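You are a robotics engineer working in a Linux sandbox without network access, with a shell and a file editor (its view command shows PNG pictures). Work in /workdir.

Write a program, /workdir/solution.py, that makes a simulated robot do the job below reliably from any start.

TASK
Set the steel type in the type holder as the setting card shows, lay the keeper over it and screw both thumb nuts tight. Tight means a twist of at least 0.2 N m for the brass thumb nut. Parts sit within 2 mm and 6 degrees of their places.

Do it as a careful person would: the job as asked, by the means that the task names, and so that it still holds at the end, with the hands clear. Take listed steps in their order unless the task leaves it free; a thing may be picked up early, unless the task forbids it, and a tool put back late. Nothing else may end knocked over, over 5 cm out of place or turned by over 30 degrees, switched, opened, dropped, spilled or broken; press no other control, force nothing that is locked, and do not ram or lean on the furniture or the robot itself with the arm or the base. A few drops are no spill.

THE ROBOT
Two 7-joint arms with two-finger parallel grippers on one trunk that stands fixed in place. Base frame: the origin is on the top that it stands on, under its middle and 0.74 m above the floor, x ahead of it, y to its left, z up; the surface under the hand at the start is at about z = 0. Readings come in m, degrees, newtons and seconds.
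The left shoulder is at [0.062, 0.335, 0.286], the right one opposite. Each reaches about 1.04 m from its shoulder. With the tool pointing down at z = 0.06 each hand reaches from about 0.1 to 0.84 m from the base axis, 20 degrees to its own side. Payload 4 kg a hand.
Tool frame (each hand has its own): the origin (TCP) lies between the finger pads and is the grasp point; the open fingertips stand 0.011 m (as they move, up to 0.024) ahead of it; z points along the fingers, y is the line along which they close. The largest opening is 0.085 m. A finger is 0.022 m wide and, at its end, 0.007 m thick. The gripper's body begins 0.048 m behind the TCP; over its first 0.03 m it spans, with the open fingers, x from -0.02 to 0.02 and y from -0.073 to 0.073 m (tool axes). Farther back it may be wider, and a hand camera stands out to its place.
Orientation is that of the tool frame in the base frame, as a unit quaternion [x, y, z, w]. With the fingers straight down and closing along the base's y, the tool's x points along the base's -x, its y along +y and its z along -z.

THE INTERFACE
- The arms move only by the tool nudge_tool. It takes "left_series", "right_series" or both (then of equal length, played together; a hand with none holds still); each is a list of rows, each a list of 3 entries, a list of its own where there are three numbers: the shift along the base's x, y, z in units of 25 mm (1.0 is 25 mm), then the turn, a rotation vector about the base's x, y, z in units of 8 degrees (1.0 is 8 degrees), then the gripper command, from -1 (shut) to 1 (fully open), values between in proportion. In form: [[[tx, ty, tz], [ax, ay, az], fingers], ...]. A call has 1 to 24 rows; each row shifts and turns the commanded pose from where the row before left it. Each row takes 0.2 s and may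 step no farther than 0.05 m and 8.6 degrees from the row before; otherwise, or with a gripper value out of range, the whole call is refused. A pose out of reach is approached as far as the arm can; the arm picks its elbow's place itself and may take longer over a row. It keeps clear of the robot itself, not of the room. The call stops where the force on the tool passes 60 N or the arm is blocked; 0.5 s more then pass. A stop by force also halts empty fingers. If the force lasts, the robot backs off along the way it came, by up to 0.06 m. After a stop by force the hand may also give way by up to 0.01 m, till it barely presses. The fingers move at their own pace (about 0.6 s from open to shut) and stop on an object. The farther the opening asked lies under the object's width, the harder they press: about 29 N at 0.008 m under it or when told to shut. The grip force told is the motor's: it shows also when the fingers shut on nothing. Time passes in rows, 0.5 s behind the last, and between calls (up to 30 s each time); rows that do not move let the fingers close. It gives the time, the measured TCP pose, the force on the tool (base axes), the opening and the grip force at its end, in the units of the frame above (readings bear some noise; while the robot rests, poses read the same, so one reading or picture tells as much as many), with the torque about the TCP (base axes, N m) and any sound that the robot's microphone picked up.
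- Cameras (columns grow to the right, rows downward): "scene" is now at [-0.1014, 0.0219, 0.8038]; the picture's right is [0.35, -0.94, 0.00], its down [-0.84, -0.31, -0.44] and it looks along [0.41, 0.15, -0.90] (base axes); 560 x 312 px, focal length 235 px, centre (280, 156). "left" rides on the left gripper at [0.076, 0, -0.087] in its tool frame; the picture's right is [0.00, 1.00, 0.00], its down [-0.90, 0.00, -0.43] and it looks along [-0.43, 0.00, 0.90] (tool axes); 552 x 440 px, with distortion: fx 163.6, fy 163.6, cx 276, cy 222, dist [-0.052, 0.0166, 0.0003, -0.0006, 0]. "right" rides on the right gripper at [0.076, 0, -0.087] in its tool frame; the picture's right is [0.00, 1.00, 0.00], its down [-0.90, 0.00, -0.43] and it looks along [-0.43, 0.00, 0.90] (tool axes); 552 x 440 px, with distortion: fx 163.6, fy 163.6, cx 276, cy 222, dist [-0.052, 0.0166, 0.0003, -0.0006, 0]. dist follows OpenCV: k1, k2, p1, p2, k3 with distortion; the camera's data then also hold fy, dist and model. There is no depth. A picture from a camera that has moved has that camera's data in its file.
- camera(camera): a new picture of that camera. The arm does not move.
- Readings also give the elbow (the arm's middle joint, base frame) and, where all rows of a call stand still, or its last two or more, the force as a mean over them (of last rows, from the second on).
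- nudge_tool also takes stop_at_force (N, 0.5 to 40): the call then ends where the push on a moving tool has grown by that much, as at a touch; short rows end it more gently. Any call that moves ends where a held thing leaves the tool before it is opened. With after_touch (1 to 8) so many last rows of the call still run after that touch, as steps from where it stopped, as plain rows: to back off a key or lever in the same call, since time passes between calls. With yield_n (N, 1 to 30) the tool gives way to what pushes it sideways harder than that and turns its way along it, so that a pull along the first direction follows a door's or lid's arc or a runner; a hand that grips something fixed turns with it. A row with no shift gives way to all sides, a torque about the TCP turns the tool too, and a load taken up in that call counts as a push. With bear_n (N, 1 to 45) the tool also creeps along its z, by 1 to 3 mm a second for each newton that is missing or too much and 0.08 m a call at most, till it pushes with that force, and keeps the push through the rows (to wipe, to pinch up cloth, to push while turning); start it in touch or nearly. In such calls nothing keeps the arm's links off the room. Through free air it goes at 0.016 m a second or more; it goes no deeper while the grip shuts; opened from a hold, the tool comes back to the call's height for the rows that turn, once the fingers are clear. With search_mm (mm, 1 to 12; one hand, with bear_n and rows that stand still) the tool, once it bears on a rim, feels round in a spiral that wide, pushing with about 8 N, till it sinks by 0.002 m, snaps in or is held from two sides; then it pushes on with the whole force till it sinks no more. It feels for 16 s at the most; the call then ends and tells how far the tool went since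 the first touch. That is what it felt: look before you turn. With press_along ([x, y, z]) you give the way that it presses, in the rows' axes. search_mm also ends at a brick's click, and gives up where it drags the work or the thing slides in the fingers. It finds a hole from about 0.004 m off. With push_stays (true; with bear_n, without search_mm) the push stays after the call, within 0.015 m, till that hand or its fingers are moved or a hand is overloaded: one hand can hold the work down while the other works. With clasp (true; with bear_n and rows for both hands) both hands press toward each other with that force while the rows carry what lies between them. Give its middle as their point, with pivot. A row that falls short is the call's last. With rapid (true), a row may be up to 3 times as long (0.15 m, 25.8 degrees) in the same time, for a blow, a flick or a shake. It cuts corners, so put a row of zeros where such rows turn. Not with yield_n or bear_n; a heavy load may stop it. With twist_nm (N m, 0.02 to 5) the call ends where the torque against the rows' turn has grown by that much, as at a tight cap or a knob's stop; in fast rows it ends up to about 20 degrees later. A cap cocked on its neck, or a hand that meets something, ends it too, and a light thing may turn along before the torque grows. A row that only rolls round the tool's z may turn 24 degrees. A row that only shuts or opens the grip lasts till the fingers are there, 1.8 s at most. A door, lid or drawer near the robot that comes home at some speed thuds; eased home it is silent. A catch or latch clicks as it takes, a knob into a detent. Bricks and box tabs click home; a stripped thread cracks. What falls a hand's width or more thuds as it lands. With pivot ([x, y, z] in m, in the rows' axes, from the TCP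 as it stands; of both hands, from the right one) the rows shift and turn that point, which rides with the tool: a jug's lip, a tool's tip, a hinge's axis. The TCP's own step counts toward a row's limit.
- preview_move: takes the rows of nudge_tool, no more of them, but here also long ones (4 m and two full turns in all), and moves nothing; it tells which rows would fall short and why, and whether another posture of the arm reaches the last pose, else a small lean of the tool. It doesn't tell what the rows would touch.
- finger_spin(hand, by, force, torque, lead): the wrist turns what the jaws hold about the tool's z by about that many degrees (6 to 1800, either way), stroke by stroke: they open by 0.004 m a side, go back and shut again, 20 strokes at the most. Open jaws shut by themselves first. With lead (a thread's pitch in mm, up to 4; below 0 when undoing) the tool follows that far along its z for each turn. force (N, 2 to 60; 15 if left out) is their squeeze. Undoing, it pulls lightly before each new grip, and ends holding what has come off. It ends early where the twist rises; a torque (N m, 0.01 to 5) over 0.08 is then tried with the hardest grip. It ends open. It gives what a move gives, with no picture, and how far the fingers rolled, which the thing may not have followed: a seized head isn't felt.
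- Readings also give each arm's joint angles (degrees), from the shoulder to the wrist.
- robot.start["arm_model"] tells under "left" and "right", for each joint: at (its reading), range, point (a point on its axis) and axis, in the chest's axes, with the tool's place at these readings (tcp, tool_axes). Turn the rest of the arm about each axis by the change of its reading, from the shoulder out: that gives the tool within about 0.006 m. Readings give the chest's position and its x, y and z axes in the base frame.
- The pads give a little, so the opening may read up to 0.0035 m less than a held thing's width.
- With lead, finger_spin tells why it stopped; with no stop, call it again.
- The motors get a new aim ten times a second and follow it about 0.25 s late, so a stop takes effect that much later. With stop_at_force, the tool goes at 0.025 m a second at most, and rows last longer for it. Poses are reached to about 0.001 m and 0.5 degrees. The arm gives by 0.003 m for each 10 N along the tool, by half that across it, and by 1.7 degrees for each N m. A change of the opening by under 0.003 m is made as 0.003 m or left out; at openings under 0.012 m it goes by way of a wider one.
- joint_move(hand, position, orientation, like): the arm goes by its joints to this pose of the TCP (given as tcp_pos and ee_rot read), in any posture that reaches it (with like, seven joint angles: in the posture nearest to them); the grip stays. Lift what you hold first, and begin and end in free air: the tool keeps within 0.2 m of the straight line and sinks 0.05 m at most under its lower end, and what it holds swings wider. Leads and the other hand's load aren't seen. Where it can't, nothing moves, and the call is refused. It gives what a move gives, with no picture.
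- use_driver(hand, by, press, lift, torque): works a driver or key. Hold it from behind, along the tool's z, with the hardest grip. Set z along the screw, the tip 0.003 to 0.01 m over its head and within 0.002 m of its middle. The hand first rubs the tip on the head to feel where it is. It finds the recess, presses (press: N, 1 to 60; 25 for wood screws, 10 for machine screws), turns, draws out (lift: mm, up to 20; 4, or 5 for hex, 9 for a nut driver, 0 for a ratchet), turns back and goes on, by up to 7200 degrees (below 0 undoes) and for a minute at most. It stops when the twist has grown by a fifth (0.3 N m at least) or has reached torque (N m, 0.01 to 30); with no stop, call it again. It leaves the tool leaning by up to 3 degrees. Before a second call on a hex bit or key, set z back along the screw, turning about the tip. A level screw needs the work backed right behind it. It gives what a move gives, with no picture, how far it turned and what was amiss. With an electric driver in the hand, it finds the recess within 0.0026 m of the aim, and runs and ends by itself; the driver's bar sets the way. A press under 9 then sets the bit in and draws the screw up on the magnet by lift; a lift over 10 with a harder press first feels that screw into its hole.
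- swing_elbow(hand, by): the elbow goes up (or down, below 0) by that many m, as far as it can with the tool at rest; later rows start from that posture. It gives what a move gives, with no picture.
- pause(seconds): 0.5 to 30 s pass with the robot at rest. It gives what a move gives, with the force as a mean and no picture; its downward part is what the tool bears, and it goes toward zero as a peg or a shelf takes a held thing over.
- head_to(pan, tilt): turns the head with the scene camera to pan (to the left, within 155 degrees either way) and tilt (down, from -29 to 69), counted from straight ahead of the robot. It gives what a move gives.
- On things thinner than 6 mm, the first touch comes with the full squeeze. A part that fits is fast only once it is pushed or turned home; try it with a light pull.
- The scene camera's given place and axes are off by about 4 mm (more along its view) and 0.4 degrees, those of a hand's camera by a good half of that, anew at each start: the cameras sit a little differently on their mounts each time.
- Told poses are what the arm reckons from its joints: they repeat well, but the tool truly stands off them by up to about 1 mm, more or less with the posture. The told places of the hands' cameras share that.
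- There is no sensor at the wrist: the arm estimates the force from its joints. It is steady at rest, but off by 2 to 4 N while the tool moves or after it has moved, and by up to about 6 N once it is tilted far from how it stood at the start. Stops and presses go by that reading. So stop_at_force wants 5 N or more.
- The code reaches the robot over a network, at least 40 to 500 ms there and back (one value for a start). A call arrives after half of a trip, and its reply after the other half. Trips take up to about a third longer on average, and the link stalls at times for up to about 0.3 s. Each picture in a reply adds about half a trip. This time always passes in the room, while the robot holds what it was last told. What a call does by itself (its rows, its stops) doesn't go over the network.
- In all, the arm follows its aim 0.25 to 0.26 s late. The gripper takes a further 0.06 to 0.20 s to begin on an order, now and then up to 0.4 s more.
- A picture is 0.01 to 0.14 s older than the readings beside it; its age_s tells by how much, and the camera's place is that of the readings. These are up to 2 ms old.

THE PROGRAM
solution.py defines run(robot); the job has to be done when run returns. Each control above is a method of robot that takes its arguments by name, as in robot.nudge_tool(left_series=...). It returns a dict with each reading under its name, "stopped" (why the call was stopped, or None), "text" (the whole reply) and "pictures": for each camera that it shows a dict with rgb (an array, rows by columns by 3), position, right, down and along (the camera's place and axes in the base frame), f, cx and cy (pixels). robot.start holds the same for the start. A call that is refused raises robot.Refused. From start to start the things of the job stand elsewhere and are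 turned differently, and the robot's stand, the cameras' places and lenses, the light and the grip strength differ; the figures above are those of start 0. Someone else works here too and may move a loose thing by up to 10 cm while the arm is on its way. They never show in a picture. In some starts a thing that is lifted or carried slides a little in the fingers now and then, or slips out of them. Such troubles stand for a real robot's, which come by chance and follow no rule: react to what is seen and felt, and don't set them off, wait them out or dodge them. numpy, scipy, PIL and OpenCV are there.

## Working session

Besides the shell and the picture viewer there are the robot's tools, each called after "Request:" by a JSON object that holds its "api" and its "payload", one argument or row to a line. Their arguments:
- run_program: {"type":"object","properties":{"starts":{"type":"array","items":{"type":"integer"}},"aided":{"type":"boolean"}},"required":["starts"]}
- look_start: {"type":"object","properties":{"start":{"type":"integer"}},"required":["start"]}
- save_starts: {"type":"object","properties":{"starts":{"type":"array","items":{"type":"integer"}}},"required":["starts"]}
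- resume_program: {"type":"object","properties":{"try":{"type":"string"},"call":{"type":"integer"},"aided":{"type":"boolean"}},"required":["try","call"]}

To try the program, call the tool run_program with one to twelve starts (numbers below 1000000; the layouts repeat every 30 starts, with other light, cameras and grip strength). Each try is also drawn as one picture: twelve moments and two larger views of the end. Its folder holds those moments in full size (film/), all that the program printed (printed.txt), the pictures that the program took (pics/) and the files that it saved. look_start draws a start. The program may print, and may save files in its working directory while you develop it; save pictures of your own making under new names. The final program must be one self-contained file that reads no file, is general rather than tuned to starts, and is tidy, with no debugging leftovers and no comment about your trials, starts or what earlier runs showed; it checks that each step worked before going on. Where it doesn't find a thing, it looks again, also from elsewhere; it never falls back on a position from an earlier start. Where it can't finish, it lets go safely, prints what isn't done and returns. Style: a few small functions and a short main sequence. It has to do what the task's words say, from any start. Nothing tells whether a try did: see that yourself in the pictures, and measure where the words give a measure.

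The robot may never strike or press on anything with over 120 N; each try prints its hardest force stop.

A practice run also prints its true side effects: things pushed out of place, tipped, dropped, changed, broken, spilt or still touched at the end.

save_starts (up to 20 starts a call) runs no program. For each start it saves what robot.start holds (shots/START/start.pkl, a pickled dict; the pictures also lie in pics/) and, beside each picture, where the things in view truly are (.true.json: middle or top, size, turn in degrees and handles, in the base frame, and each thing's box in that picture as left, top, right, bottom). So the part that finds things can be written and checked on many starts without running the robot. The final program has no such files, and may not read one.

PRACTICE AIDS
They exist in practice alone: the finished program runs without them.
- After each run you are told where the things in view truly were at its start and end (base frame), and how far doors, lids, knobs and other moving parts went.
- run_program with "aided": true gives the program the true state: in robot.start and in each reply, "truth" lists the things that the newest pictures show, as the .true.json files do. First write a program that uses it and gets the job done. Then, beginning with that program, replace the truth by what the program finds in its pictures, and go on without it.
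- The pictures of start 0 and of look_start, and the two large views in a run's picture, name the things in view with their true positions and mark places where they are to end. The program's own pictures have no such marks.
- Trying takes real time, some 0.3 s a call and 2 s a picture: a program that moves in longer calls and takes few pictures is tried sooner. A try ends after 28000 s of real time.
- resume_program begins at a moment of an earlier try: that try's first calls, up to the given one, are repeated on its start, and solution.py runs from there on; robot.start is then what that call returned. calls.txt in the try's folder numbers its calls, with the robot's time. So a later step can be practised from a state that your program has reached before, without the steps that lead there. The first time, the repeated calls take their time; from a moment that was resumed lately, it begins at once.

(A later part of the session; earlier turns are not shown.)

```bash
cd /workdir && cat src/bench.py src/things.py
```

```text
# ---------------------------------------------------------------- finding things

MIDDLE, AREA = np.array([0.33, 0.0, 0.0]), (0.66, 1.36)      # the part of the bench within the arms' reach
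FLAT_SPREAD = [0.005, 0.005, 0, 0, 0, 3]


def varied(poses, apart=40):
    """Those of the poses whose yaw differs well from that of all earlier ones."""
    chosen = []
    while len(poses):
        chosen.append(poses[0])
        poses = poses[abs(wrap(poses[:, 3] - poses[0, 3])) > apart]
    return chosen


class Bench:
    """The two arms, of which one works at a time, and what is known of the things before them."""

    def __init__(self, robot):
        self.robot = robot
        self.arms = [Arm(robot, side) for side in ("left", "right")]
        self.busy = self.card = self.holder = self.keeper = self.clutter = self.in_work = None
        self.blocks, self.rest, self.nuts, self.line, self.spare = [], [], [], [], []
        self.to_screw = None      # pairs of a nut and its stud
        self.chance = np.random.default_rng(0)

    @property
    def things(self):
        return [self.holder, self.keeper] + self.blocks + self.nuts + self.line + self.spare

    @property
    def seats(self):
        """The frames of all slots and pockets for type, each with the height of its mouth."""
        return [(moved(base.where, seat), base.shape.size[2]) for base in self.blocks + [self.holder]
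                for seat in (SLOTS if base.shape is BLOCK else POCKETS)]

    def others(self, part):
        """All that stands on the bench apart from one part."""
        posts = [Thing(POST, moved(self.holder.where, stud * FLAT)) for stud in STUDS]
        return [thing for thing in self.things if thing is not part] + self.rest + posts

    def take_up(self, part):
        """Begin work on a part: the arms have to keep clear of all else."""
        self.in_work = part
        tops = [place_points(other.where, voxels(other.shape.size, 0.005).reshape(-1, 3))
                for other in self.others(part)]
        for arm in self.arms:
            arm.clutter = cKDTree(np.vstack([self.clutter] + tops)[:, :2])

    def use(self, arm):
        if self.busy and (self.busy is not arm or arm.bent_back):
            self.busy.park()
        self.busy = arm
        if self.holder is not None and not arm.lens.calibrated:
            calibrate(self, arm)

    def views(self, points, toward=UP, nearest=0.15, count=3):
        """Pictures of these points, taken one by one from different places, the best first."""
        around = Rotation.align_vectors([toward], [UP])[0].apply(np.r_[circle(0.06, 0, 6), circle(0.12, 0, 6)][:, :3])
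        for offsets in (np.zeros((1, 3)), around):
            options = [(pose[2] + 0.03 * (arm is not self.busy) + 0.02 * rank, arm, pose) for arm in self.arms
                       for rank, pose in enumerate(varied(arm.viewpoints(points, toward, nearest, offsets=offsets)))]
            for _, arm, pose in sorted(options, key=lambda option: option[0])[:4]:
                self.use(arm)
                if arm.try_travel(pose):
                    yield arm.look()
                    count -= 1
                    if not count:
                        return

    def shift(self, thing, where):
        """Note a thing's new frame; what stands in or on it has gone along."""
        change = where @ inv(thing.where)
        for other in self.things:
            if thing.shape in (HOLDER, BLOCK) and other is not thing and thing.bears(other):
                other.where = change @ other.where
        thing.where = where


def survey(bench):
    """Look over the bench from above the boards till everything is found."""
    for arm in bench.arms:
        arm.rise_to(0.31, 0.04)
    for arm in bench.arms:
        arm.park()
    views = []
    for bearing, turn, lean in ((-30, -140, 12), (5, -140, 12), (-52, -128, 5), (-15, -100, 20)):
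        for arm in bench.arms:
            bench.use(arm)
            if arm.try_travel(arm.from_polar([bearing * arm.sign, 0.42, 0.31, turn * arm.sign, lean])):
                views.append(arm.look())
        if views and take_stock(bench, views):
            return
    raise Trouble("the card, the holder, the keeper, two type blocks and two nuts were not all found")


def take_stock(bench, views):
    def best(shape, count, z=0.0, area=AREA):
        return [Thing(shape, where) for where in search(views, shape, MIDDLE + z * UP, area, count)]

    boards = best(BOARD, 2, area=(0.75, 1.8))
    holder, keeper, blocks = best(HOLDER, 1), best(KEEPER, 1, KEEPER_ON_REST), best(BLOCK, 2)
    nuts = [nut for nut in best(NUT, 6) if not any(other.bears(nut) for other in blocks + keeper)]
    likeness = [max(find_row(view, board.where)[0] for view in views) for board in boards]
    if not (holder and keeper and len(blocks) == 2 and len(nuts) >= 2 and max(likeness, default=0) > 0.15):
        return False
    (bench.holder,), (bench.keeper,), bench.blocks, bench.nuts = holder, keeper, blocks, nuts[:2]
    bench.card = boards[int(np.argmax(likeness))].where
    mat = cv2.medianBlur(footprint(views, NUT, MIDDLE, AREA, 0.005)[1].astype(np.float32), 3)
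    bench.clutter = lattice(*AREA, 0.005)[mat < 0.2] + MIDDLE
    under = moved(bench.keeper.where, -KEEPER_ON_REST * UP)
    bench.rest = [Thing(REST_PLATE, under)] + [Thing(REST_BAR, moved(under, [x, 0, 0])) for x in (-0.07, 0.07)]
    face = lattice(*BOARD.size[:2], 0.01).reshape(-1, 3) + [0, BOARD.size[1] / 2, 0]
    for arm in bench.arms:
        arm.boards = cKDTree(np.vstack([place_points(board.where @ BOARD_FACE, face) for board in boards]))
    return True


def find_again(bench, thing, views, reach=0.13):
    """Search pictures for a thing near where it was; returns whether it was found."""
    shape = thing.shape
    rivals = [other for other in bench.things if other is not thing and other.shape.colour == shape.colour
              and other.shape is not TYPE and other.upright]
    side = 2 * reach + shape.size[0] + 0.03
    for where in search(views, shape, thing.place, (side, side), 3, 0.003):
        if not any(other.bears(Thing(shape, where)) for other in rivals):
            if abs(wrap(heading(where) - heading(thing.where))) > 90:
                where = moved(where, [0, 0, 0, 0, 0, 180])
            where, fit = align(views, shape.edge, shape.outline, where, FLAT_SPREAD)
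            if fit > shape.fit:
                bench.shift(thing, where)
                return True
    return False


def locate(bench, thing):
    """Look at a thing from above, and farther round if it is not there; returns the picture."""
    for border, reach in ((0.01, 0.05), (0.1, 0.13)):
        for view in bench.views(thing.corners(border), count=2):
            if find_again(bench, thing, [view], reach):
                return view
    raise Trouble(f"the {thing.shape.name} is not to be found")


def calibrate(bench, arm):
    """Learn how a hand's camera is mounted by seeing the holder from several sides."""
    for nearest in (0.15, 0.22):
        offsets = lattice(0.25, 0.15, 0.05).reshape(-1, 3) @ bench.holder.where[:3, :3].T
        poses = varied(arm.viewpoints(bench.holder.corners(0.012), nearest=nearest, offsets=offsets))[:6]
        views = [arm.look() for pose in sorted(poses, key=lambda pose: arm.to_polar(pose)[3]) if arm.try_travel(pose)]
        if not views:
            return
        where, fit = bench.holder.where, 0.0
        for reach in (8.0, 3.0):
            where, fit = align(views, "warm", HOLDER.outline, where, [.01, .01, 0, 0, 0, 3], reach, calibrate=True)
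        if fit > 0.7:
            bench.shift(bench.holder, where)
            arm.lens.calibrated = True
            return
        arm.lens.mount = np.zeros(7)
        find_again(bench, bench.holder, views[-1:])
    raise Trouble(f"the {arm.side} camera does not show the holder clearly")


def read_card(bench):
    """The glyphs for the pockets, from left to right."""
    row = moved(bench.card @ BOARD_FACE, [0, ROW_HEIGHT, 0])
    corners = place_points(row, [[u, v, 0] for u in np.linspace(-0.21, 0.21, 7) for v in (-0.04, 0.04)])
    for view in bench.views(corners, place_points(row, unit(np.array([0, 0.4, 1]))) - row[:3, 3], 0.2, count=5):
        glyphs = read_glyphs(view, bench.card)
        if glyphs:
            return glyphs
    raise Trouble("the setting card cannot be read")


def read_block(view, block, glyphs):
    """For each slot of a block, the likeness and frame of its type, taken for each of the glyphs."""
    both_ways = [[[find_glyph(view, glyph, moved(where, slot), 0.0025) for glyph in glyphs] for slot in SLOTS]
                 for where in (block.where, moved(block.where, [0, 0, 0, 0, 0, 180]))]
    return max(both_ways, key=lambda slots: sum(max(found[0] for found in slot) for slot in slots))


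def choose_type(bench):
    """Find the piece of type for each glyph on the card; the spare pieces are noted as things, too."""
    glyphs = read_card(bench)
    for attempt in range(3):
        slots = []
        for block in bench.blocks:
            for view in bench.views(block.corners(0.012) + 0.025 * UP, nearest=0.125 + 0.01 * attempt):
                if find_again(bench, block, [view]):
                    slots += read_block(view, block, glyphs)
                    break
            else:
                locate(bench, block)
        likeness = np.array([[found[0] for found in slot] for slot in slots]).reshape(-1, len(glyphs))
        wanted, chosen = linear_sum_assignment(-likeness.T)
        if len(slots) == 2 * len(SLOTS) and likeness[chosen, wanted].min() > SAME_GLYPH:
            bench.line = [Thing(TYPE, slots[slot][i][1], glyphs[i]) for i, slot in zip(wanted, chosen)]
            bench.spare = [Thing(TYPE, max(slot, key=lambda found: found[0])[1])
                           for i, slot in enumerate(slots) if i not in chosen]
            return
    raise Trouble("the type that the card asks for is not all to be found")


# ---------------------------------------------------------------- things on the bench
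# A thing's frame lies under its middle; x runs along it, y to its back, z up.

class Shape:
    """What a kind of thing looks like: its size, its top edge and the channels that show it."""

    def __init__(self, name, size, outline, colour="golden", edge="yellow", yaws=range(-180, 0, 3),
                 least=0.55, fit=0.52):
        self.name, self.size, self.outline = name, np.array(size), outline
        self.colour, self.edge, self.yaws = colour, edge, yaws
        self.least, self.fit = least, fit      # how much of its colour and of its outline must be seen
        self.inside = outline[:, :2] - 0.005 * outline[:, 3:5]
        self.outside = outline[:, :2] + 0.009 * outline[:, 3:5]


class Thing:
    def __init__(self, shape, where, glyph=None):
        self.shape, self.where, self.glyph = shape, where, glyph

    @property
    def place(self):
        return self.where[:3, 3]

    @property
    def middle(self):
        return place_points(self.where, self.shape.size * UP / 2)

    @property
    def upright(self):
        return self.where[2, 2] > 0.99

    @property
    def lowest(self):
        return place_points(self.where, np.r_[self.shape.outline[:, :3], self.shape.outline[:, :3] * FLAT])[:, 2].min()

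    def corners(self, border=0.0):
        width, depth, height = self.shape.size + [2 * border, 2 * border, 0]
        return place_points(self.where, [[x * width / 2, y * depth / 2, height] for x in (-1, 1) for y in (-1, 1)])

    def distance(self, points):
        """How far points are from the thing's bounding box, drawn down to the bench."""
        x, y, z = np.moveaxis(place_points(inv(self.where), points), -1, 0)
        return np.max(np.stack([abs(x), abs(y), z], -1) - self.shape.size * [0.5, 0.5, 1], axis=-1)

    def bears(self, other):
        """Whether another thing's middle is over this one."""
        return self.distance(np.r_[other.middle[:2], self.middle[2]]) < 0


def turned(thing, direction, onto):
    """A thing's frame, turned about its middle so that one direction falls on another."""
    turn = Rotation.align_vectors([onto], [direction])[0].as_matrix()
    return frame(thing.middle, turn) @ frame(-thing.middle) @ thing.where


def holder_outline():
    """The holder's top edge but for the middle of its ends, which the studs' bosses may hide."""
    sides = rectangle(0.245, 0.056, 0.0228)
    ends = [[x * 0.1225, y * v, 0.0228, x, 0, 0] for x in (-1, 1) for y in (-1, 1) for v in np.linspace(.017, .025, 6)]
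    return np.r_[sides[sides[:, 4] != 0], ends]


def keeper_outline():
    """The keeper's top edge, in which the ends count as much as the long sides."""
    edge = rectangle(0.24, 0.034, 0.005, corner=0.006)
    return np.repeat(edge, np.where(edge[:, 3], 3, 1), axis=0)


HOLDER = Shape("holder", (0.245, 0.056, 0.0228), holder_outline(), "pale", "warm", fit=0.8)
BLOCK = Shape("type block", (0.135, 0.1, 0.015), rectangle(0.135, 0.1, 0.015), edge="warm", least=0.36, fit=0.7)
KEEPER = Shape("keeper", (0.24, 0.034, 0.005), keeper_outline())
NUT = Shape("nut", (0.027, 0.027, 0.016), circle(0.0135, 0.016), yaws=[0])
TYPE = Shape("type", (0.012, 0.017, 0.038), rectangle(0.012, 0.017, 0.038))
BOARD = Shape("board", (0.42, 0.3, 0.0), rectangle(0.42, 0.3, 0.0), "pale", yaws=range(-130, -49, 2), least=0.88)
BOARD.inside = np.array([[u, 0.01] for u in np.linspace(-0.2, 0.2, 40)])       # a board is found by its foot
BOARD.outside = np.r_[BOARD.inside - [0, 0.02], [[-0.222, 0.002], [0.222, 0.002]] * 4]
BOARD_FACE = moved(np.eye(4), [0, 0, 0, 60, 0, 0])
POST, REST_PLATE, REST_BAR, HOLE = (Shape(name, size, rectangle(*size)) for name, size in (
    ("stud", (0.02, 0.02, 0.053)), ("keeper rest", (0.2, 0.044, 0.006)), ("keeper rest", (0.012, 0.044, 0.0178)),
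    ("slot", (0.013, 0.018, 0.0))))

SLOTS = [[u, 0.03, 0.006] for u in (-.032, 0, .032)] + [[u, -0.03, 0.006] for u in (-.048, -.016, .016, .048)]
POCKETS = [[(i - 4.5) * 0.016, 0, 0.008] for i in range(10)]
STUDS = [[-0.105, 0, 0.053], [0.105, 0, 0.053]]
KEEPER_ON_REST, KEEPER_SEATED = 0.0178, 0.0365


def footprint(views, shape, centre, size, cell):
    """Maps of where the shape's colour stands and where the mat shows: 1 yes, -1 no, 0 unseen.

    The steeper a picture looks down on a place, the more it counts there.
    """
    planes = [frame(centre + z * UP) for z in (0, shape.size[2])]
    own = mat = count = 0
    for view in views:
        (low, seen), (high, seen_too) = (view.rectify(shape.colour, plane, *size, cell) for plane in planes)
        seen = (seen & seen_too) * unit(view.origin - centre - lattice(*size, cell))[..., 2] ** 6
        own += seen * (2 * np.minimum(low, high) - 1)
        mat += seen * (2 * np.maximum(*(view.rectify("mat", plane, *size, cell)[0] for plane in planes)) - 1)
        count += seen
    return own / (count + 1e-6), mat / (count + 1e-6)


def search(views, shape, centre, size, count=1, cell=0.004):
    """The frames at which a shape stands out from the mat in an area, the clearest first."""
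    own, mat = footprint(views, shape, centre, size, cell)
    half = int(norm(shape.outside, axis=1).max() / cell) + 1

    def share(values, points, yaw):
        columns, rows = np.round(points @ spin(yaw)[:2, :2].T / cell).astype(int).T
        kernel = np.zeros((2 * half + 1, 2 * half + 1), np.float32)
        np.add.at(kernel, (half - rows, half + columns), 1 / len(points))
        return ramp(cv2.filter2D(values.astype(np.float32), -1, kernel, borderType=cv2.BORDER_CONSTANT), -0.2, 1)

    scores = np.sqrt([share(own, shape.inside, yaw) * share(mat, shape.outside, yaw) for yaw in shape.yaws])
    places, best, found = lattice(*size, cell) + centre, cv2.GaussianBlur(scores.max(0), (3, 3), 0.6), []
    for _ in range(count):
        at = np.unravel_index(best.argmax(), best.shape)
        yaw = shape.yaws[gaussian_filter1d(scores[:, at[0], at[1]], 0.6).argmax()]
        if best[at] > shape.least:
            found.append(flat_frame(*places[at], yaw))
        best[norm(places - places[at], axis=-1) < 1.3 * half * cell] = -1
    return found
```

```bash
cd /workdir && cat src/handling.py
```

```text
# ---------------------------------------------------------------- taking and placing

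Way = namedtuple("Way", "cost pick start width opening arm place goal", defaults=[None] * 3)
LIFT = 0.06
FAINT_FIT = 0.35                  # how much must be seen of the outline of a nut that mirrors the dark gripper
AIM_FIT = 0.72                    # and of the outline of what a part is to be set on
STEEPEST = 0.72                   # the sine of the steepest line along which a part can be pinched

# Pinches: turn of the hand on the part, depth of the fingertips under its top, its width there, play, cost.
PINCHES = {
    TYPE: [(turn, 0.008, 0.012, 0.009, 18) if turn % 180 else (turn, 0.018, 0.017, 0.015, 0)
           for turn in range(0, 360, 90)],
    KEEPER: [(turn, depth, 0.034, play, cost) for turn in (0, 180)
             for depth, play, cost in ((0.008, 0.016, 0), (0.008, 0.008, 20), (0.004, 0.012, 60))],
    NUT: [(turn, 0.0095, 0.027, play, cost) for turn in range(0, 360, 18) for play, cost in ((0.016, 0), (0.008, 20))]}
WAIST = {TYPE: 0.018, KEEPER: 0.0025, NUT: 0.011}      # where along its axis a fallen part is taken
SEAT_LEANS, TURNING_LEANS = {TYPE: range(-36, 37, 4), KEEPER: [0], NUT: [0]}, range(-64, 65, 8)
# Heights of a part's underside: where it meets its seat, under which it has likely and surely entered, the lowest.
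ENTRY = {TYPE: (0.0228, 0.0195, 0.018, 0.014), KEEPER: (0.053, 0.04, 0.04, 0.034), NUT: (0.053, 0.0512, 0.0495, 0.044)}
SPIN_STROKE = [-45, -90, -135, -175]


def finger_points(pose, opening):
    """Points on the outside of the fingers."""
    return place_points(tool_frame(pose), [
        [x, side * (opening / 2 + out), tip_ahead(opening) - back] for x in (-0.011, 0, 0.011) for side in (-1, 1)
        for back, out in ((0, 0), (0, 0.008), (0.012, 0.014), (0.025, 0.02), (0.04, 0.03))])


def squared_up(part, across):
    """A part's frame once pads that close along a direction have levelled that, and the hand's yaw for it."""
    return turned(part, across, across * FLAT), np.degrees(np.arctan2(-across[0], across[1]))


def grips(part, leans):
    """The proper pinches of a part with these leans of the hand."""
    floor, ways = 0.001 + (0.0 if part.shape is KEEPER else max(0.0, part.lowest)), []
    for turn, depth, width, play, cost in PINCHES[part.shape]:
        across = part.where[:3, :3] @ spin(turn)[:, 1]
        if abs(across[2]) > STEEPEST:
            continue
        start, yaw = squared_up(part, across)
        height, under, inward = ((part.shape.size[2] - depth, 0, 1e-4) if part.upright
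                                 else (WAIST[part.shape], 0.006, 1.5e-4))
        for lean in leans:
            pose, side = np.r_[place_points(start, height * UP) - under * UP, yaw, lean], np.sign(lean)
            corner = side * spin(yaw)[:, 0] * (0.011 - inward * abs(lean))      # the pads' lowest corner
            pose = shifted(pose, corner + tool_axes(pose) @ [0.011 * side, 0, -tip_ahead(width)])
            pose[2] += max(0.0, floor - finger_points(pose, width)[:, 2].min())
            ways.append(Way(cost + 100 * abs(across[2]), pose, start, width, width + play))
    return ways


def odd_grips(part, chance):
    """Pinches for a part in a tight place: along any of its axes, off its middle, shallow or with little play."""
    points = place_points(part.where, [point * [1, 1, height] for point in part.shape.outline[:, :3]
                                       for height in np.linspace(0, 1, 14)])
    lines = [(spin(pinch[0])[:, 1], pinch[2]) for pinch in PINCHES[part.shape]]
    lines += [(side * UP, part.shape.size[2]) for side in (-1, 1)]
    lines = [(across, width) for line, width in lines if abs((across := part.where[:3, :3] @ line)[2]) < STEEPEST]
    ways = []
    for _ in range(3000):
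        (across, width), tip = lines[chance.integers(len(lines))], points[chance.integers(len(points))]
        start, yaw = squared_up(part, across)
        pose = np.r_[tip + spin(yaw)[:, 0] * chance.uniform(-0.008, 0.008), yaw, chance.normal(0, 18)]
        x, y, z = place_points(inv(tool_frame(pose)), points).T
        pose = shifted(pose, tool_axes(pose) @ [0, (y.min() + y.max()) / 2, -tip_ahead(width)])
        under_pads, play = (abs(x) < 0.009) & (z < -0.003), chance.uniform(0.005, 0.014)
        pinched = under_pads.any() and np.ptp(y[under_pads]) > np.ptp(y) - 0.0005
        if pinched and finger_points(pose, width)[:, 2].min() > 0:
            off_middle = abs(np.mean(x)) / part.shape.size.max() ** 0.5
            cost = 400 * off_middle + 5000 * max(0, 0.009 + z[under_pads].min()) + 3000 * (0.014 - play)
            ways.append(Way(cost, pose, start, width, np.ptp(y) + play))
    return ways


def rail_grips(keeper):
    """Pinches of one of the keeper's two rails, with a finger in the slot between them."""
    return [way._replace(pick=shifted(way.pick, tool_axes(way.pick) @ [0, aside, -0.0023]), width=0.01, opening=0.016)
            for way in grips(keeper, [-16, 0, 16]) for aside in (-0.012, 0.012)]


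def placings(held, goals):
    """Those of some frames to which a hand can bring what it holds, each with the hand's pose there."""
    tools = np.reshape(goals, (-1, 4, 4)) @ inv(held)
    usable = (abs(tools[:, 2, 1]) < 0.1) & (tools[:, 2, 2] < -0.35)
    return [(goals[i], hand_pose(tools[i])) for i in np.flatnonzero(usable)]


def options(bench, part, goals, pinches):
    """The ways to take a part to one of some frames with the best of these pinches, the best first."""
    reach = part.shape.size.max() / 2 + 0.08
    others = [other for other in bench.others(bench.in_work)
              if other is not part and other.distance(part.middle) < reach]
    clear, ways = [], []
    for way in pinches:
        fingers = np.vstack([finger_points(way.pick, opening) for opening in (way.opening, way.width)])
        gap = min((other.distance(fingers).min() for other in others), default=1.0)
        if gap > 0:
            clear.append(way._replace(cost=way.cost + 5000 * max(0, 0.006 - gap)))
    for way in sorted(clear, key=lambda way: way.cost + bench.chance.random())[:120]:
        ways += [way._replace(cost=way.cost + max(abs(way.pick[4]), abs(place[4])), place=place, goal=goal)
                 for goal, place in placings(inv(tool_frame(way.pick)) @ way.start, goals)]
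    if not ways:
        return []
    stations = np.array([[way.pick, way.place] for way in ways])
    strokes = SPIN_STROKE if part.shape is NUT and goals[0][2, 3] > KEEPER_SEATED else []
    poses = np.hstack([stations, raised(stations, LIFT)] + [stations[:, 1:] + [0, 0, 0, turn, 0] for turn in strokes])
    found = []
    for arm in bench.arms:
        rolls = abs(arm.posture(poses.reshape(-1, 5))[2]).reshape(len(ways), -1).max(1)
        found += [way._replace(arm=arm, cost=way.cost + 1500 * max(0, 0.012 - margin) + 0.15 * max(0, roll - 90))
                  for way, margin, roll in zip(ways, arm.margin(poses, 0.0), rolls) if margin > 0]
    return sorted(found, key=lambda way: way.cost)


def approach(bench, ways):
    """Bring a hand over a part by the first way that the arm can follow to its end; None if there is none."""
    for way in ways[:25]:
        arm = way.arm
        bench.use(arm)
        arm.rise_to(TRAVEL_HEIGHT)
        there, on = arm.route(arm.pose, over(way.pick)), arm.route(over(way.pick), over(way.place))
        if there is not None and on is not None and arm.in_reach(
                np.vstack([there[::3], there[-1], way.pick, there[-1], on[::3], on[-1], way.place])):
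            arm.opening = way.opening
            arm.go(there)
            return way
    return None


def over(pose):
    return raised(pose, max(LIFT, TRAVEL_HEIGHT - pose[2]))


def trace(views, shape, where, spread, held=False, hidden_by=()):
    """Like align, for close pictures: the shape's edges are sought farther off if they fit clearly better there."""
    outline = shape.outline
    for other in hidden_by:
        outline = outline[other.distance(place_points(where, outline[:, :3])) > 0.008]
    fits = {reach: align(views, shape.edge, outline, where, spread, reach, held) for reach in (3.0, 7.0, 14.0)}
    return fits[max(fits, key=lambda reach: fits[reach][1] - 0.005 * reach)]


def confirm(view, part):
    """A part's frame as a close picture shows it; None if it is not there."""
    if part.shape is TYPE:
        likeness, where = find_glyph(view, part.glyph, part.where, 0.005)
        return where if likeness > SAME_GLYPH else None
    where, fit = trace([view], part.shape, part.where, FLAT_SPREAD)
    return where if fit > (FAINT_FIT if part.shape is NUT else KEEPER.fit) else None


def grasp(part, way):
    """Close the fingers on the part under the hand."""
    arm = way.arm
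    arm.go(raised(way.pick, 0.035), 0.0125)
    where = confirm(arm.look(), Thing(part.shape, way.start, part.glyph)) if part.upright else way.start
    if where is None:
        raise Trouble(f"the {part.shape.name} is no longer where it was")
    pick, part.where = hand_pose(where @ inv(way.start) @ tool_frame(way.pick)), where
    arm.go(raised(pick, 0.03), 0.008)
    arm.steer(np.zeros(3), pick[:3], [0.02, 0.008, 0.0])
    held = inv(arm.tool) @ part.where
    if abs(arm.set_opening(0.0) - way.width) > 0.004:
        raise Trouble(f"the fingers did not close on the {part.shape.name}")
    arm.part, arm.held = part, held


def see_held(views, part, held):
    """How a part sits in the fingers, as a frame in the tool frame; None if that cannot be seen."""
    if part.shape is TYPE:
        return see_held_type(views, part.glyph, held)
    spread = [0.002, 0.001, 0.002, 1, 3, 1] if part.shape is KEEPER else [0.001, 0.001, 0.001, 0, 0, 0]
    seen, fit = trace(views, part.shape, held, spread, held=True)
    if part.shape is NUT:         # the pads centre it, even where it is too dark to be seen
        return seen if fit > FAINT_FIT else held
    return seen if fit > KEEPER.fit else None


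def take_aim(bench, arm, base, seat):
    """Measure the held part and what it is to go on in the same two pictures."""
    middles = arm.viewpoints(base.corners(0.006), UP, 0.13, hand_pose(base.where @ seat @ inv(arm.held)),
                             np.linspace(-0.108, 0.108, 7)[:, None] * base.where[:3, 0], share=0.5)
    pairs = [[shifted(middle, side * tool_axes(middle)[:, 1]) for side in (-0.04, 0.04)] for middle in middles[:200]]
    for pair in [pair for pair in pairs if arm.margin(pair) > 0][:12:3]:
        views = [arm.look() for side in pair if arm.try_travel(side)]
        if arm.width < 0.006:
            raise Trouble("a part slipped out of the fingers")
        if len(views) < 2:
            continue
        where, fit = trace(views, base.shape, base.where, [0.003, 0.003, 0.001, 0, 0, 1],
                           hidden_by=[nut for nut in bench.nuts if base.bears(nut)])
        held = see_held(views, arm.part, arm.held)
        if fit <= max(base.shape.fit, AIM_FIT):
            find_again(bench, bench.holder, views)
        elif held is not None:
            bench.shift(base, where)
            arm.held = held
            return
    raise Trouble(f"the {arm.part.shape.name} in the hand and the {base.shape.name} cannot be made out")


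def hover(arm, goal):
    """Bring the held part to just above a frame."""
    arm.travel(raised(hand_pose(goal @ inv(arm.held)), 0.045))
    arm.steer(arm.held[:3, 3], goal[:3, 3], [0.027, 0.012, 0.003])


def insert(bench, arm, base, goal):
    """Lower the held part onto its seat on the base till it has entered."""
    seat = inv(base.where) @ goal
    arm.rise_to(over(arm.pose)[2])
    arm.travel(over(hand_pose(goal @ inv(arm.held))))
    mouth, likely, surely, lowest = ENTRY[arm.part.shape]
    for _ in range(3):
        take_aim(bench, arm, base, seat)
        goal = base.where @ seat
        hover(arm, moved(goal, (mouth - goal[2, 3]) * UP))
        arm.feel_down(lowest)
        if arm.load_height > surely:
            arm.feel_round()
        if arm.load_height < likely:
            arm.part.where = goal
            return
        arm.go(raised(arm.pose, 0.045), 0.01)
    raise Trouble(f"the {arm.part.shape.name} does not go onto its seat")


def let_go(arm):
    arm.set_opening(arm.width + 0.011)
    arm.part = None
    arm.rise_to(arm.pose[2] + 0.045, 0.015)


def free_spots(bench, part):
    """Frames in which a part can stand on the bare mat, the nearest to the holder first."""
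    places = lattice(0.48, 1.2, 0.04).reshape(-1, 3) + MIDDLE
    places = places[np.argsort(norm(places - bench.holder.place, axis=1))]
    spots = [flat_frame(*place, yaw) for place in places for yaw in range(0, 360, 45)]
    rims = np.array([place_points(spot, part.shape.outline[::3, :3])[:, :2] for spot in spots])
    return [spot for spot, room in zip(spots, bench.arms[0].clutter.query(rims)[0].min(1)) if room > 0.04][:600:5]


def on_its_side(shape, spot):
    """The frames in which a shape lies on a spot, tipped over to the front."""
    tipped = moved(moved(spot, shape.size[2] / 2 * np.array([0, 1, 0])), [0, 0, 0, 90, 0, 0])
    sides = [moved(tipped, [0, 0, 0, 0, 0, turn]) for turn in sorted({pinch[0] for pinch in PINCHES[shape]})]
    return [frame(-Thing(shape, side).lowest * UP) @ side for side in sides]


def as_held(arm, spot):
    """The frame in which the held part meets a spot when the hand points straight down."""
    where = spot @ frame(np.zeros(3), tool_axes(np.zeros(5)) @ arm.held[:3, :3])
    return frame(-Thing(arm.part.shape, where).lowest * UP) @ where


def put_down(arm, spots):
    """Set the held part down in the first of these frames that the arm can reach."""
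    arm.rise_to(over(arm.pose)[2])
    for spot, place in placings(arm.held, spots):
        if arm.margin([place, over(place)], 0.0) > 0 and arm.try_travel(over(place)):
            lowest = min(0.0, finger_points(place, arm.width)[:, 2].min())
            hover(arm, frame((0.005 - lowest) * UP) @ spot)
            arm.feel_down(-0.006, 5.0)
            arm.part.where = spot
            return let_go(arm)
    raise Trouble(f"there is no free spot for the {arm.part.shape.name}")


def stopovers(bench, part, goals):
    """Frames on the mat that bring a part nearer to its goals, with the pinches to take it there; the best first."""
    def leads_on(where, onward, leans):
        there = Thing(part.shape, where)
        return bool(options(bench, there, onward, grips(there, leans)))

    shape, spots, proper = part.shape, free_spots(bench, part), grips(part, TURNING_LEANS)
    handy = [spot for spot in spots if leads_on(spot, goals[::3], [0])]
    yield handy, proper
    if part.where[2, 2] > STEEPEST or shape is KEEPER:
        yield handy, odd_grips(part, bench.chance)
        yield spots, proper + odd_grips(part, bench.chance) + (rail_grips(part) if shape is KEEPER else [])
        return
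    yield spots, proper
    lying = []
    for sides in (on_its_side(shape, spot) for spot in spots):
        if all(leads_on(side, spots[::4], [-40, -32, 48]) for side in sides[:2]):
            lying += sides
    yield lying, proper
    upside_down = [moved(spot, [0, 0, shape.size[2], 180, 0, 0]) for spot in spots]
    yield lying if part.where[2, 2] > -STEEPEST else upside_down, odd_grips(part, bench.chance)


def fetch(bench, part, goals, base):
    """Take a part and lower it onto one of some frames on the base; returns the arm that still holds it.

    A part that cannot go there from where it lies is first moved to a free spot and stood up.
    """
    for _ in range(5):
        bench.take_up(part)
        upright = part.upright
        way = upright and approach(bench, options(bench, part, goals, grips(part, SEAT_LEANS[part.shape])))
        if way:
            grasp(part, way)
            insert(bench, way.arm, base, way.goal)
            return way.arm
        for spots, pinches in stopovers(bench, part, goals):
            way = approach(bench, options(bench, part, spots, pinches))
            if way:
                break
        else:
            break
        grasp(part, way)
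        put_down(way.arm, [way.goal] + spots)
        if not (upright and part.upright):
            look_for(bench, part)
    raise Trouble(f"no hand can take the {part.shape.name} to its place")


def clear_hand(bench):
    """After a mishap, put down what is still held and lift the hand clear."""
    arm = bench.busy
    if arm is None:
        return
    arm.reply = bench.robot.pause(seconds=1.0)
    if arm.part and arm.width > 0.006:
        spots = free_spots(bench, arm.part)
        sides = [side for spot in spots for side in on_its_side(arm.part.shape, spot)]
        put_down(arm, spots + sides + [as_held(arm, spot) for spot in spots])
    elif arm.part:
        arm.part.where, arm.part = arm.tool @ arm.held, None
    if not arm.opening:
        arm.set_opening(arm.width + 0.011)
    arm.rise_to(TRAVEL_HEIGHT)
```

```bash
cd /workdir && cat src/rescue.py src/job.py
```

```text
# ---------------------------------------------------------------- parts that have fallen
# A border is an array of rows, each of four vectors: a point on an edge, the direction in which the
# picture gets brighter there, and the normals of the faces that must be seen and not seen for that.

Solid = namedtuple("Solid", "metal contrast alike filling border")


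def prism_border(corners, low, high, ends=(-1, 1), gap=0.004):
    """The border of an upright prism with these corners (anticlockwise), as it shows against a brighter ground."""
    corners = np.c_[corners, np.zeros(len(corners))]
    sides = np.roll(corners, -1, axis=0) - corners
    normals, rows = unit(np.cross(sides, UP)), []
    for corner, side, normal, earlier in zip(corners, sides, normals, np.roll(normals, 1, axis=0)):
        edges = [(corner + low * UP, (high - low) * UP, earlier)]
        edges += [(corner + (high if end > 0 else low) * UP, side, end * UP) for end in ends]
        for start, edge, other in edges:
            count = max(1, round(norm(edge) / gap))
            for point in start + (np.arange(count)[:, None] + 0.5) / count * edge:
                rows += [[point, unit(normal + other), *faces] for faces in ((normal, other), (other, normal))]
    return np.array(rows)


def box_border(width, depth, *heights, **options):
    return prism_border(np.array([[1, 1], [-1, 1], [-1, -1], [1, -1]]) * [width / 2, depth / 2], *heights, **options)


def label_border():
    """The border of the pale label on the front of a type."""
    front = frame([0, -TYPE.size[1] / 2, 0.0215], Rotation.from_euler("x", 90, degrees=True).as_matrix())
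    return np.array([[place_points(front, row[:3]), -front[:3, :3] @ row[3:], front[:3, 2], -front[:3, 2]]
                     for row in rectangle(0.0086, 0.0086, 0, corner=0.001)[::2]])


def filling(shape, cell, is_solid):
    points = voxels(shape.size, cell).reshape(-1, 3) + shape.size * UP / 2
    return points[is_solid(*abs(points.T))]


SOLIDS = {
    TYPE: Solid("steel", "unlike_steel", {TYPE: 0.0, HOLE: 0.5},
                filling(TYPE, 0.003, lambda x, y, z: (z < 0.028) | (y < 0.0063)),
                np.r_[box_border(0.012, 0.017, 0, 0.028), box_border(0.012, 0.0126, 0.028, 0.038, [1]),
                      label_border()]),
    NUT: Solid("brass", "blue", {NUT: 0.0, KEEPER: 0.5},
               filling(NUT, 0.0035, lambda x, y, z: np.hypot(x, y) < np.where(z < 0.006, 0.009, 0.013)),
               prism_border(circle(0.0137, 0, 16)[:, :2], 0.006, 0.016, gap=0.006)),
    KEEPER: Solid("brass", "blue", {NUT: 0.0},
                  filling(KEEPER, 0.005, lambda x, y, z: (x > 0.082) | (y > 0.007)),
                  box_border(0.24, 0.034, 0, 0.005, gap=0.012))}


def look_round(bench, place, radius, nearest, slant):
    """Pictures of the surroundings of a place, from above and from four sides."""
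    ring = place + circle(radius, 0, 6)[:, :3]
    ways = [UP] + [unit(UP + slant * out) for out in circle(1, 0, 4)[:, 3:] @ spin(bench.chance.uniform(0, 90))]
    return [view for toward in ways for view in bench.views(ring, toward, nearest, 1)]


def pixel_weights(view, things, alike):
    """How much each pixel counts: less if it shows one of these things, whose shapes look alike."""
    weights = np.ones_like(view.light)
    for thing in sorted(things, key=lambda thing: -alike[thing.shape]):
        top = thing.corners(0.001)
        pixels = view.project(np.r_[top, top - thing.where[:3, 2] * thing.shape.size[2]])
        cv2.fillConvexPoly(weights, cv2.convexHull(pixels.round().astype(np.int32)), alike[thing.shape])
    return weights


def in_sight(view, points, things):
    """Which points lie in a picture and not behind these things."""
    clear = view.shows(view.project(points))
    for thing in things:
        below = (thing.corners()[:, 2].max() - points[..., 2:]) / (view.origin[2] - points[..., 2:])
        clear &= (below[..., 0] < 0) | (thing.distance(points + (view.origin - points) * below) > 0.001)
    return clear


def pixel_values(channel, pixels):
    return map_coordinates(channel, np.moveaxis(pixels[..., ::-1], -1, 0), order=1)


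class Space:
    """The space over a place on the bench as some pictures show it, into which a part can be fitted."""

    def __init__(self, bench, views, part, place, reach, cell):
        self.views, self.size, self.solid, self.cell = views, part.shape.size, SOLIDS[part.shape], cell
        self.points = voxels([2 * reach, 2 * reach, 0.084], cell) + [*place[:2], 0.036]
        holes = [Thing(HOLE, frame((mouth - seat[2, 3]) * UP) @ seat) for seat, mouth in bench.seats]
        near = [other for other in bench.others(part) + holes if other.distance(place) < 1.5 * reach + 0.04]
        alike = [other for other in near if other.shape in self.solid.alike]
        unlike = [other for other in near if other not in alike + holes]
        self.masks = [pixel_weights(view, alike, self.solid.alike) for view in views]
        self.values = np.mean([
            in_sight(view, self.points, unlike) * pixel_values(mask * (2.5 * getattr(view, self.solid.metal) - 1.5),
                                                               view.project(self.points))
            for view, mask in zip(views, self.masks)], axis=0)
        to_robot = norm(self.points[..., None, :2] - COLUMNS[:, :2], axis=-1) - COLUMNS[:, 2]
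        taken = (self.points[..., 2] < 0) | (to_robot.min(-1) < 0.035)
        for other in near:
            if other.shape in (HOLDER, BLOCK, HOLE):
                taken[other.distance(self.points) < (0 if other.shape is HOLE else -0.002)] = other.shape is not HOLE
        self.values[taken] = -1

    def filled(self, frames, blur):
        """For each frame, how well the shape's inside is of its metal."""
        own = self.solid.filling - self.size * UP / 2
        inside = frames[:, None, :3, 3] + own @ frames[:, :3, :3].transpose(0, 2, 1)
        cells = np.moveaxis(inside - self.points[0, 0, 0], -1, 0) / self.cell
        return map_coordinates(gaussian_filter(self.values, blur / self.cell), cells, order=1, cval=-1).mean(1)

    def bordered(self, frames, blur):
        """For each frame, how clearly the shape's border shows."""
        point, way, seen, unseen = np.moveaxis(np.einsum("nij,bkj->nbki", frames[:, :3, :3], self.solid.border), 2, 0)
        point, total = point + (frames[:, :3, 3] - frames[:, :3, 2] * self.size[2] / 2)[:, None], 0
        for view, mask in zip(self.views, self.masks):
            toward = unit(view.origin - point)
            which, row = np.nonzero((np.sum(toward * seen, -1) > 0.1) & (np.sum(toward * unseen, -1) < 0.1))
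            across = (0.001 + blur) * way[which, row]
            dim, bright = view.project(point[which, row] - across), view.project(point[which, row] + across)
            rise = np.subtract(*(pixel_values(getattr(view, self.solid.contrast), at) for at in (bright, dim)))
            weight = view.shows(dim) * pixel_values(mask, dim)
            total += np.bincount(which, weight * (np.tanh(rise / 0.3) - 0.25), len(frames))
        return 8 * total / len(self.views) / len(self.solid.border)

    def fit(self, frames, steps, level=False):
        """Improve guesses of the middle frame by ever smaller random changes; returns the best score and frame."""
        chance, size = np.random.default_rng(0), self.size
        for step in steps:
            scores = self.filled(frames, 0.3 * step) + self.bordered(frames, 0.4 * step)
            frames = frames[np.argsort(-scores)[:25].repeat(10)]
            by = chance.normal(size=(len(frames), 6)) * step * (np.arange(len(frames)) % 10 > 0)[:, None]
            turn = by[:, 3:] / np.sqrt(size @ size - size ** 2) * (abs(frames[:, 2, :3]) if level else 1)
            frames[:, :3, 3] += np.einsum("nij,nj->ni", frames[:, :3, :3], by[:, :3] * np.sqrt(size / size.min()) / 2)
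            frames[:, :3, :3] = frames[:, :3, :3] @ Rotation.from_rotvec(turn).as_matrix()
        return scores.max(), frames[0]

    def finds(self, count):
        """Fits at the places that are most of the metal, the best first."""
        blurred, found = gaussian_filter(self.values, 0.003 / self.cell), []
        for _ in range(count):
            peak = self.points[np.unravel_index(blurred.argmax(), blurred.shape)]
            blurred[norm((self.points - peak)[..., :2], axis=-1) < 0.022] = -1
            starts = np.array([frame(peak, turn) for turn in Rotation.random(1000, 0).as_matrix()])
            found.append(self.fit(starts, np.geomspace(0.012, 0.001, 14)))
        return sorted(found, key=lambda fit: -fit[0])

    def refine(self, middle):
        """The best fit among the ways up in which the shape looks much the same; a low and level one is likelier."""
        upmost = middle[:3, abs(middle[2, :3]).argmax()]
        levelling = Rotation.align_vectors([UP * upmost[2]], [upmost])[0].as_matrix()
        ways = Rotation.from_euler("ZX", [[turn, flip] for turn in range(0, 360, 90) for flip in (0, 180)], True)
        fits = []
        for axes, level in ((middle[:3, :3], False), (levelling @ middle[:3, :3], True)):
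            for way in ways.as_matrix():
                score, found = self.fit(frame(middle[:3, 3], axes @ way)[None], np.geomspace(.006, .0003, 10), level)
                fits.append((score + 0.12 * level - 10 * found[2, 3], found))
        return max(fits, key=lambda fit: fit[0])[1]


def find_standing(bench, views, piece, place):
    """The frame, its last one or a free seat near a place, in which pictures from several sides show a type's glyph."""
    others = [other for other in bench.others(piece) if other.shape is TYPE]
    for where in [piece.where] + [seat for seat, _ in bench.seats]:
        if norm((where[:3, 3] - place) * FLAT) < 0.04 and not any(other.bears(Thing(TYPE, where)) for other in others):
            if sum(find_glyph(view, piece.glyph, where, 0.0025)[0] > SAME_GLYPH for view in views) >= 0.6 * len(views):
                return where
    return None


def settle(bench, views, part, middle):
    """A part's frame from the fit of its middle, with what is known of how such a part can lie."""
    shape, others = part.shape, bench.others(part)
    on_stud = shape is NUT and any(other.shape is POST and other.bears(Thing(shape, middle)) for other in others)
    if middle[2, 2] < 0 and (shape is KEEPER or on_stud):
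        middle = moved(middle, [0, 0, 2 * WAIST[shape] - shape.size[2], 180, 0, 0])
    found = Thing(shape, moved(middle, -shape.size * UP / 2))
    if found.upright and shape is not TYPE:
        found.where = align(views, shape.edge, shape.outline, found.where, [0.002, 0.002, 0.003, 0, 0, 1])[0]
    sunk = [other.corners()[0, 2] - found.lowest for other in others if other.bears(found)] + [-found.lowest]
    return frame(max([0.0] + [depth for depth in sunk if depth < 0.004]) * UP) @ found.where


def look_closely(bench, part, place):
    """Look for a part at a place from close by, twice if in doubt, and note its frame; returns whether it is there."""
    shape, views, reach = part.shape, [], part.shape.size.max() / 2 + 0.025
    for least in (0.85, 0.5):
        views += look_round(bench, place, reach - 0.01, 0.125, 0.9)
        if len(views) < 3:
            continue
        standing = find_standing(bench, views, part, place) if shape is TYPE else None
        if standing is not None:
            part.where = standing
            return True
        space = Space(bench, views, part, place, reach + 0.01, 0.0025 if shape is KEEPER else 0.0015)
        middle = space.refine(space.finds(3)[0][1])
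        scores = np.r_[space.bordered(middle[None], 0), space.filled(middle[None], 0)]
        if scores.min() < 0.12 or np.max(abs(middle[:2, 3] - place[:2])) > reach - 0.005:
            break
        if scores.min() > 0.2 and scores.sum() > least:
            part.where = settle(bench, views, part, middle)
            return True
    return False


def look_for(bench, part):
    """Find out where and which way up a part lies, in ever wider circles round where it last was."""
    for base in [bench.holder] + bench.blocks:
        if base.distance(part.middle) < 0.15 or base is bench.holder:
            with suppress(Trouble):       # the part may hide it
                locate(bench, base)
    last = part.middle * FLAT
    if look_closely(bench, part, last + min(part.middle[2], 0.03) * UP):
        return
    for place in last + np.r_[[[0, 0, 0]], circle(0.16, 0, 5)[:, :3]]:
        views = look_round(bench, place, 0.12, 0.2, 0.5)
        finds = Space(bench, views, part, place, part.shape.size.max() / 2 + 0.13, 0.003).finds(8) if views else []
        if any(score > 0.5 and look_closely(bench, part, middle[:3, 3]) for score, middle in finds[:2]):
            return
    raise Trouble(f"a {part.shape.name} has fallen and is not to be found")


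# ---------------------------------------------------------------- the job

TWIST = 0.25                         # N m
THREAD_PITCH = 1.25                  # mm
NUT_SEATED = KEEPER_SEATED + KEEPER.size[2]


def pocket(bench, index):
    return moved(bench.holder.where, POCKETS[index])


def is_set(bench, index):
    miss = inv(pocket(bench, index)) @ bench.line[index].where
    return norm(miss[:3, 3]) < 0.005 and min(miss[0, 0], miss[2, 2]) > 0.95


def check_type(bench, view, index):
    piece = bench.line[index]
    if find_glyph(view, piece.glyph, pocket(bench, index), 0.003)[0] < SAME_GLYPH:
        bench.take_up(piece)
        raise Trouble("a piece of type does not stand in its pocket")


def set_line(bench):
    """Set the type that the card shows, first all that the working arm can take, and check the line."""
    def needs_other_arm(index):
        piece = bench.line[index]
        ways = options(bench, piece, [pocket(bench, index)], grips(piece, SEAT_LEANS[TYPE]))
        return not ways or ways[0].arm is not bench.busy

    missing = [index for index in range(len(POCKETS)) if not is_set(bench, index)]
    for index in sorted(missing, key=lambda index: (bench.line[index] is not bench.in_work, needs_other_arm(index))):
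        arm = fetch(bench, bench.line[index], [pocket(bench, index)], bench.holder)
        let_go(arm)
        check_type(bench, arm.look(), index)
    view = locate(bench, bench.holder)
    for index in range(len(POCKETS)):
        check_type(bench, view, index)


def seats_on_holder(bench, place, step):
    return [moved(bench.holder.where, [*place, 0, 0, turn]) for turn in range(0, 360, step)]


def keeper_is_seated(bench):
    """Whether the keeper lies level on the studs' bosses, by what is known of it."""
    miss = inv(bench.holder.where) @ moved(bench.keeper.where, -KEEPER_SEATED * UP)
    return np.all(abs(miss[:3, 3]) < 0.003) and min(abs(miss[0, 0]), miss[2, 2]) > np.cos(np.radians(1.5))


def lay_keeper(bench):
    keeper, holder = bench.keeper, bench.holder
    if bench.in_work is not keeper:
        bench.take_up(keeper)
        locate(bench, keeper)
    if not keeper_is_seated(bench):
        let_go(fetch(bench, keeper, seats_on_holder(bench, KEEPER_SEATED * UP, 180), holder))
    laid = keeper.where
    for view in bench.views(np.r_[holder.corners(0.01), keeper.corners()]):
        holder.where = align([view], HOLDER.edge, HOLDER.outline, holder.where, FLAT_SPREAD)[0]
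        keeper.where, fit = align([view], KEEPER.edge, KEEPER.outline, laid, [0.003, 0.003, 0.004, 0, 2, 1])
        if fit > KEEPER.fit and keeper_is_seated(bench):
            return
    raise Trouble("the keeper does not lie flat over the type")


def spin_nut(arm, by):
    """Turn the nut stroke by stroke along its thread; returns how far, and whether the twist ended that."""
    arm.reply = arm.robot.finger_spin(hand=arm.side, by=by, force=15 if by > 0 else 40,
                                      torque=TWIST if by > 0 else 0.5, lead=np.sign(by) * THREAD_PITCH)
    arm.aim, arm.opening = arm.tool, arm.width if arm.width > NUT.size[0] + 0.005 else 0.0
    return float(arm.reply["fingers rolled"]), bool(arm.reply["stopped"])


def wring(arm, grip, roll):
    """Give the nut two strokes with the hardest grip, which slips only well above the twist asked for.

    The strokes begin and end at the pose grip, in which the wrist's last joint stands at roll.
    """
    rolled = arm.roll - roll
    rolled += wrap(arm.pose[3] - grip[3] - rolled)
    arm.go([grip + [0, 0, 0, turn, 0] for turn in np.linspace(rolled, 0, 4)])
    for _ in range(2):
        arm.set_opening(0.0)
        arm.play(arm.rows(grip + [0, 0, 0, -60, 0], 1.0, 4.0), twist_nm=1.0)
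        arm.aim = arm.tool
        arm.set_opening(NUT.size[0] + 0.015)
        arm.go(grip)


def tighten(arm):
    """Spin the nut in the fingers down its stud; returns whether it came tight on the keeper."""
    to_go, roll, wrung = arm.load_height - NUT_SEATED, arm.roll, False
    seated, arm.part = raised(arm.pose, arm.tool[2, 3] - arm.pose[2] - to_go), None
    for _ in range(10):
        turned_by, stopped = spin_nut(arm, 1080 if to_go > 0.001 else 360)
        to_go -= turned_by / 360 * THREAD_PITCH / 1000
        if (stopped and to_go > 0.004) or to_go < -0.005:
            break
        if stopped and wrung and turned_by < 45:
            return True
        wrung = stopped
        if stopped:
            wring(arm, seated, roll)
    return False


def take_off(arm, nut):
    """Undo the nut till it is free in the fingers."""
    for _ in range(9):
        spin_nut(arm, -1800)
        if not arm.opening:
            arm.part = nut
            return
    raise DeadEnd("a thumb nut can be neither tightened nor undone")


def start_nut(bench, nut, stud):
    """Set a nut on its stud, or take hold of it where it already sits there; returns the arm."""
    miss = place_points(inv(bench.holder.where), nut.place) - stud
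    if not (nut.upright and norm(miss[:2]) < 0.004 and -0.015 < miss[2] < -0.0015):
        return fetch(bench, nut, seats_on_holder(bench, stud, 20), bench.keeper)
    way = approach(bench, options(bench, nut, [nut.where], grips(nut, [0])))
    if not way:
        raise Trouble("the thumb nut on its stud cannot be reached")
    grasp(nut, way)
    return way.arm


def screw_nuts(bench):
    def cost(pairs):
        ways = [options(bench, nut, seats_on_holder(bench, stud, 20), grips(nut, [0])) for nut, stud in pairs]
        return sum(found[0].cost if found else 1000 for found in ways)

    if bench.to_screw is None:
        bench.to_screw = min(list(zip(bench.nuts, STUDS)), list(zip(bench.nuts[::-1], STUDS)), key=cost)
    while bench.to_screw:
        nut, stud = bench.to_screw[0]
        if bench.in_work is not nut:
            bench.take_up(nut)
            locate(bench, nut)
        arm = start_nut(bench, nut, stud)
        nut.where = moved(bench.holder.where, [*stud[:2], NUT_SEATED])
        if not tighten(arm):
            take_off(arm, nut)
            raise Trouble("a thumb nut does not come tight")
        bench.in_work, bench.to_screw = None, bench.to_screw[1:]
        arm.rise_to(TRAVEL_HEIGHT)


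def persist(bench, step):
    """Do a step; after a mishap clear the hand, look for the part in work and take the step up again."""
    bench.in_work = None
    for attempt in range(20):
        try:
            if attempt:
                clear_hand(bench)
            if bench.in_work:
                look_for(bench, bench.in_work)
            return step(bench)
        except Trouble as trouble:
            reason = str(trouble)
    raise DeadEnd(reason)


def withdraw(bench):
    """Put down what is still held, if need be right under the hand, and take the hand away."""
    arm = bench.busy
    try:
        with suppress(Trouble):
            clear_hand(bench)
        if arm and arm.part:
            arm.feel_down(0.0, 5.0)
            let_go(arm)
        if arm:
            arm.park()
    except (Trouble, bench.robot.Refused) as trouble:
        print(f"The hand could not be withdrawn: {trouble}.")


def run(robot):
    bench = Bench(robot)
    steps = [(survey, "finding the parts"), (choose_type, "reading the card"), (set_line, "setting the type"),
             (lay_keeper, "laying the keeper"), (screw_nuts, "screwing the thumb nuts tight")]
    try:
        while steps:
            persist(bench, steps[0][0])
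            steps.pop(0)
    except (DeadEnd, robot.Refused) as trouble:
        print(f"Stopped: {trouble}. Not done: {', '.join(name for _, name in steps)}.")
    withdraw(bench)
```

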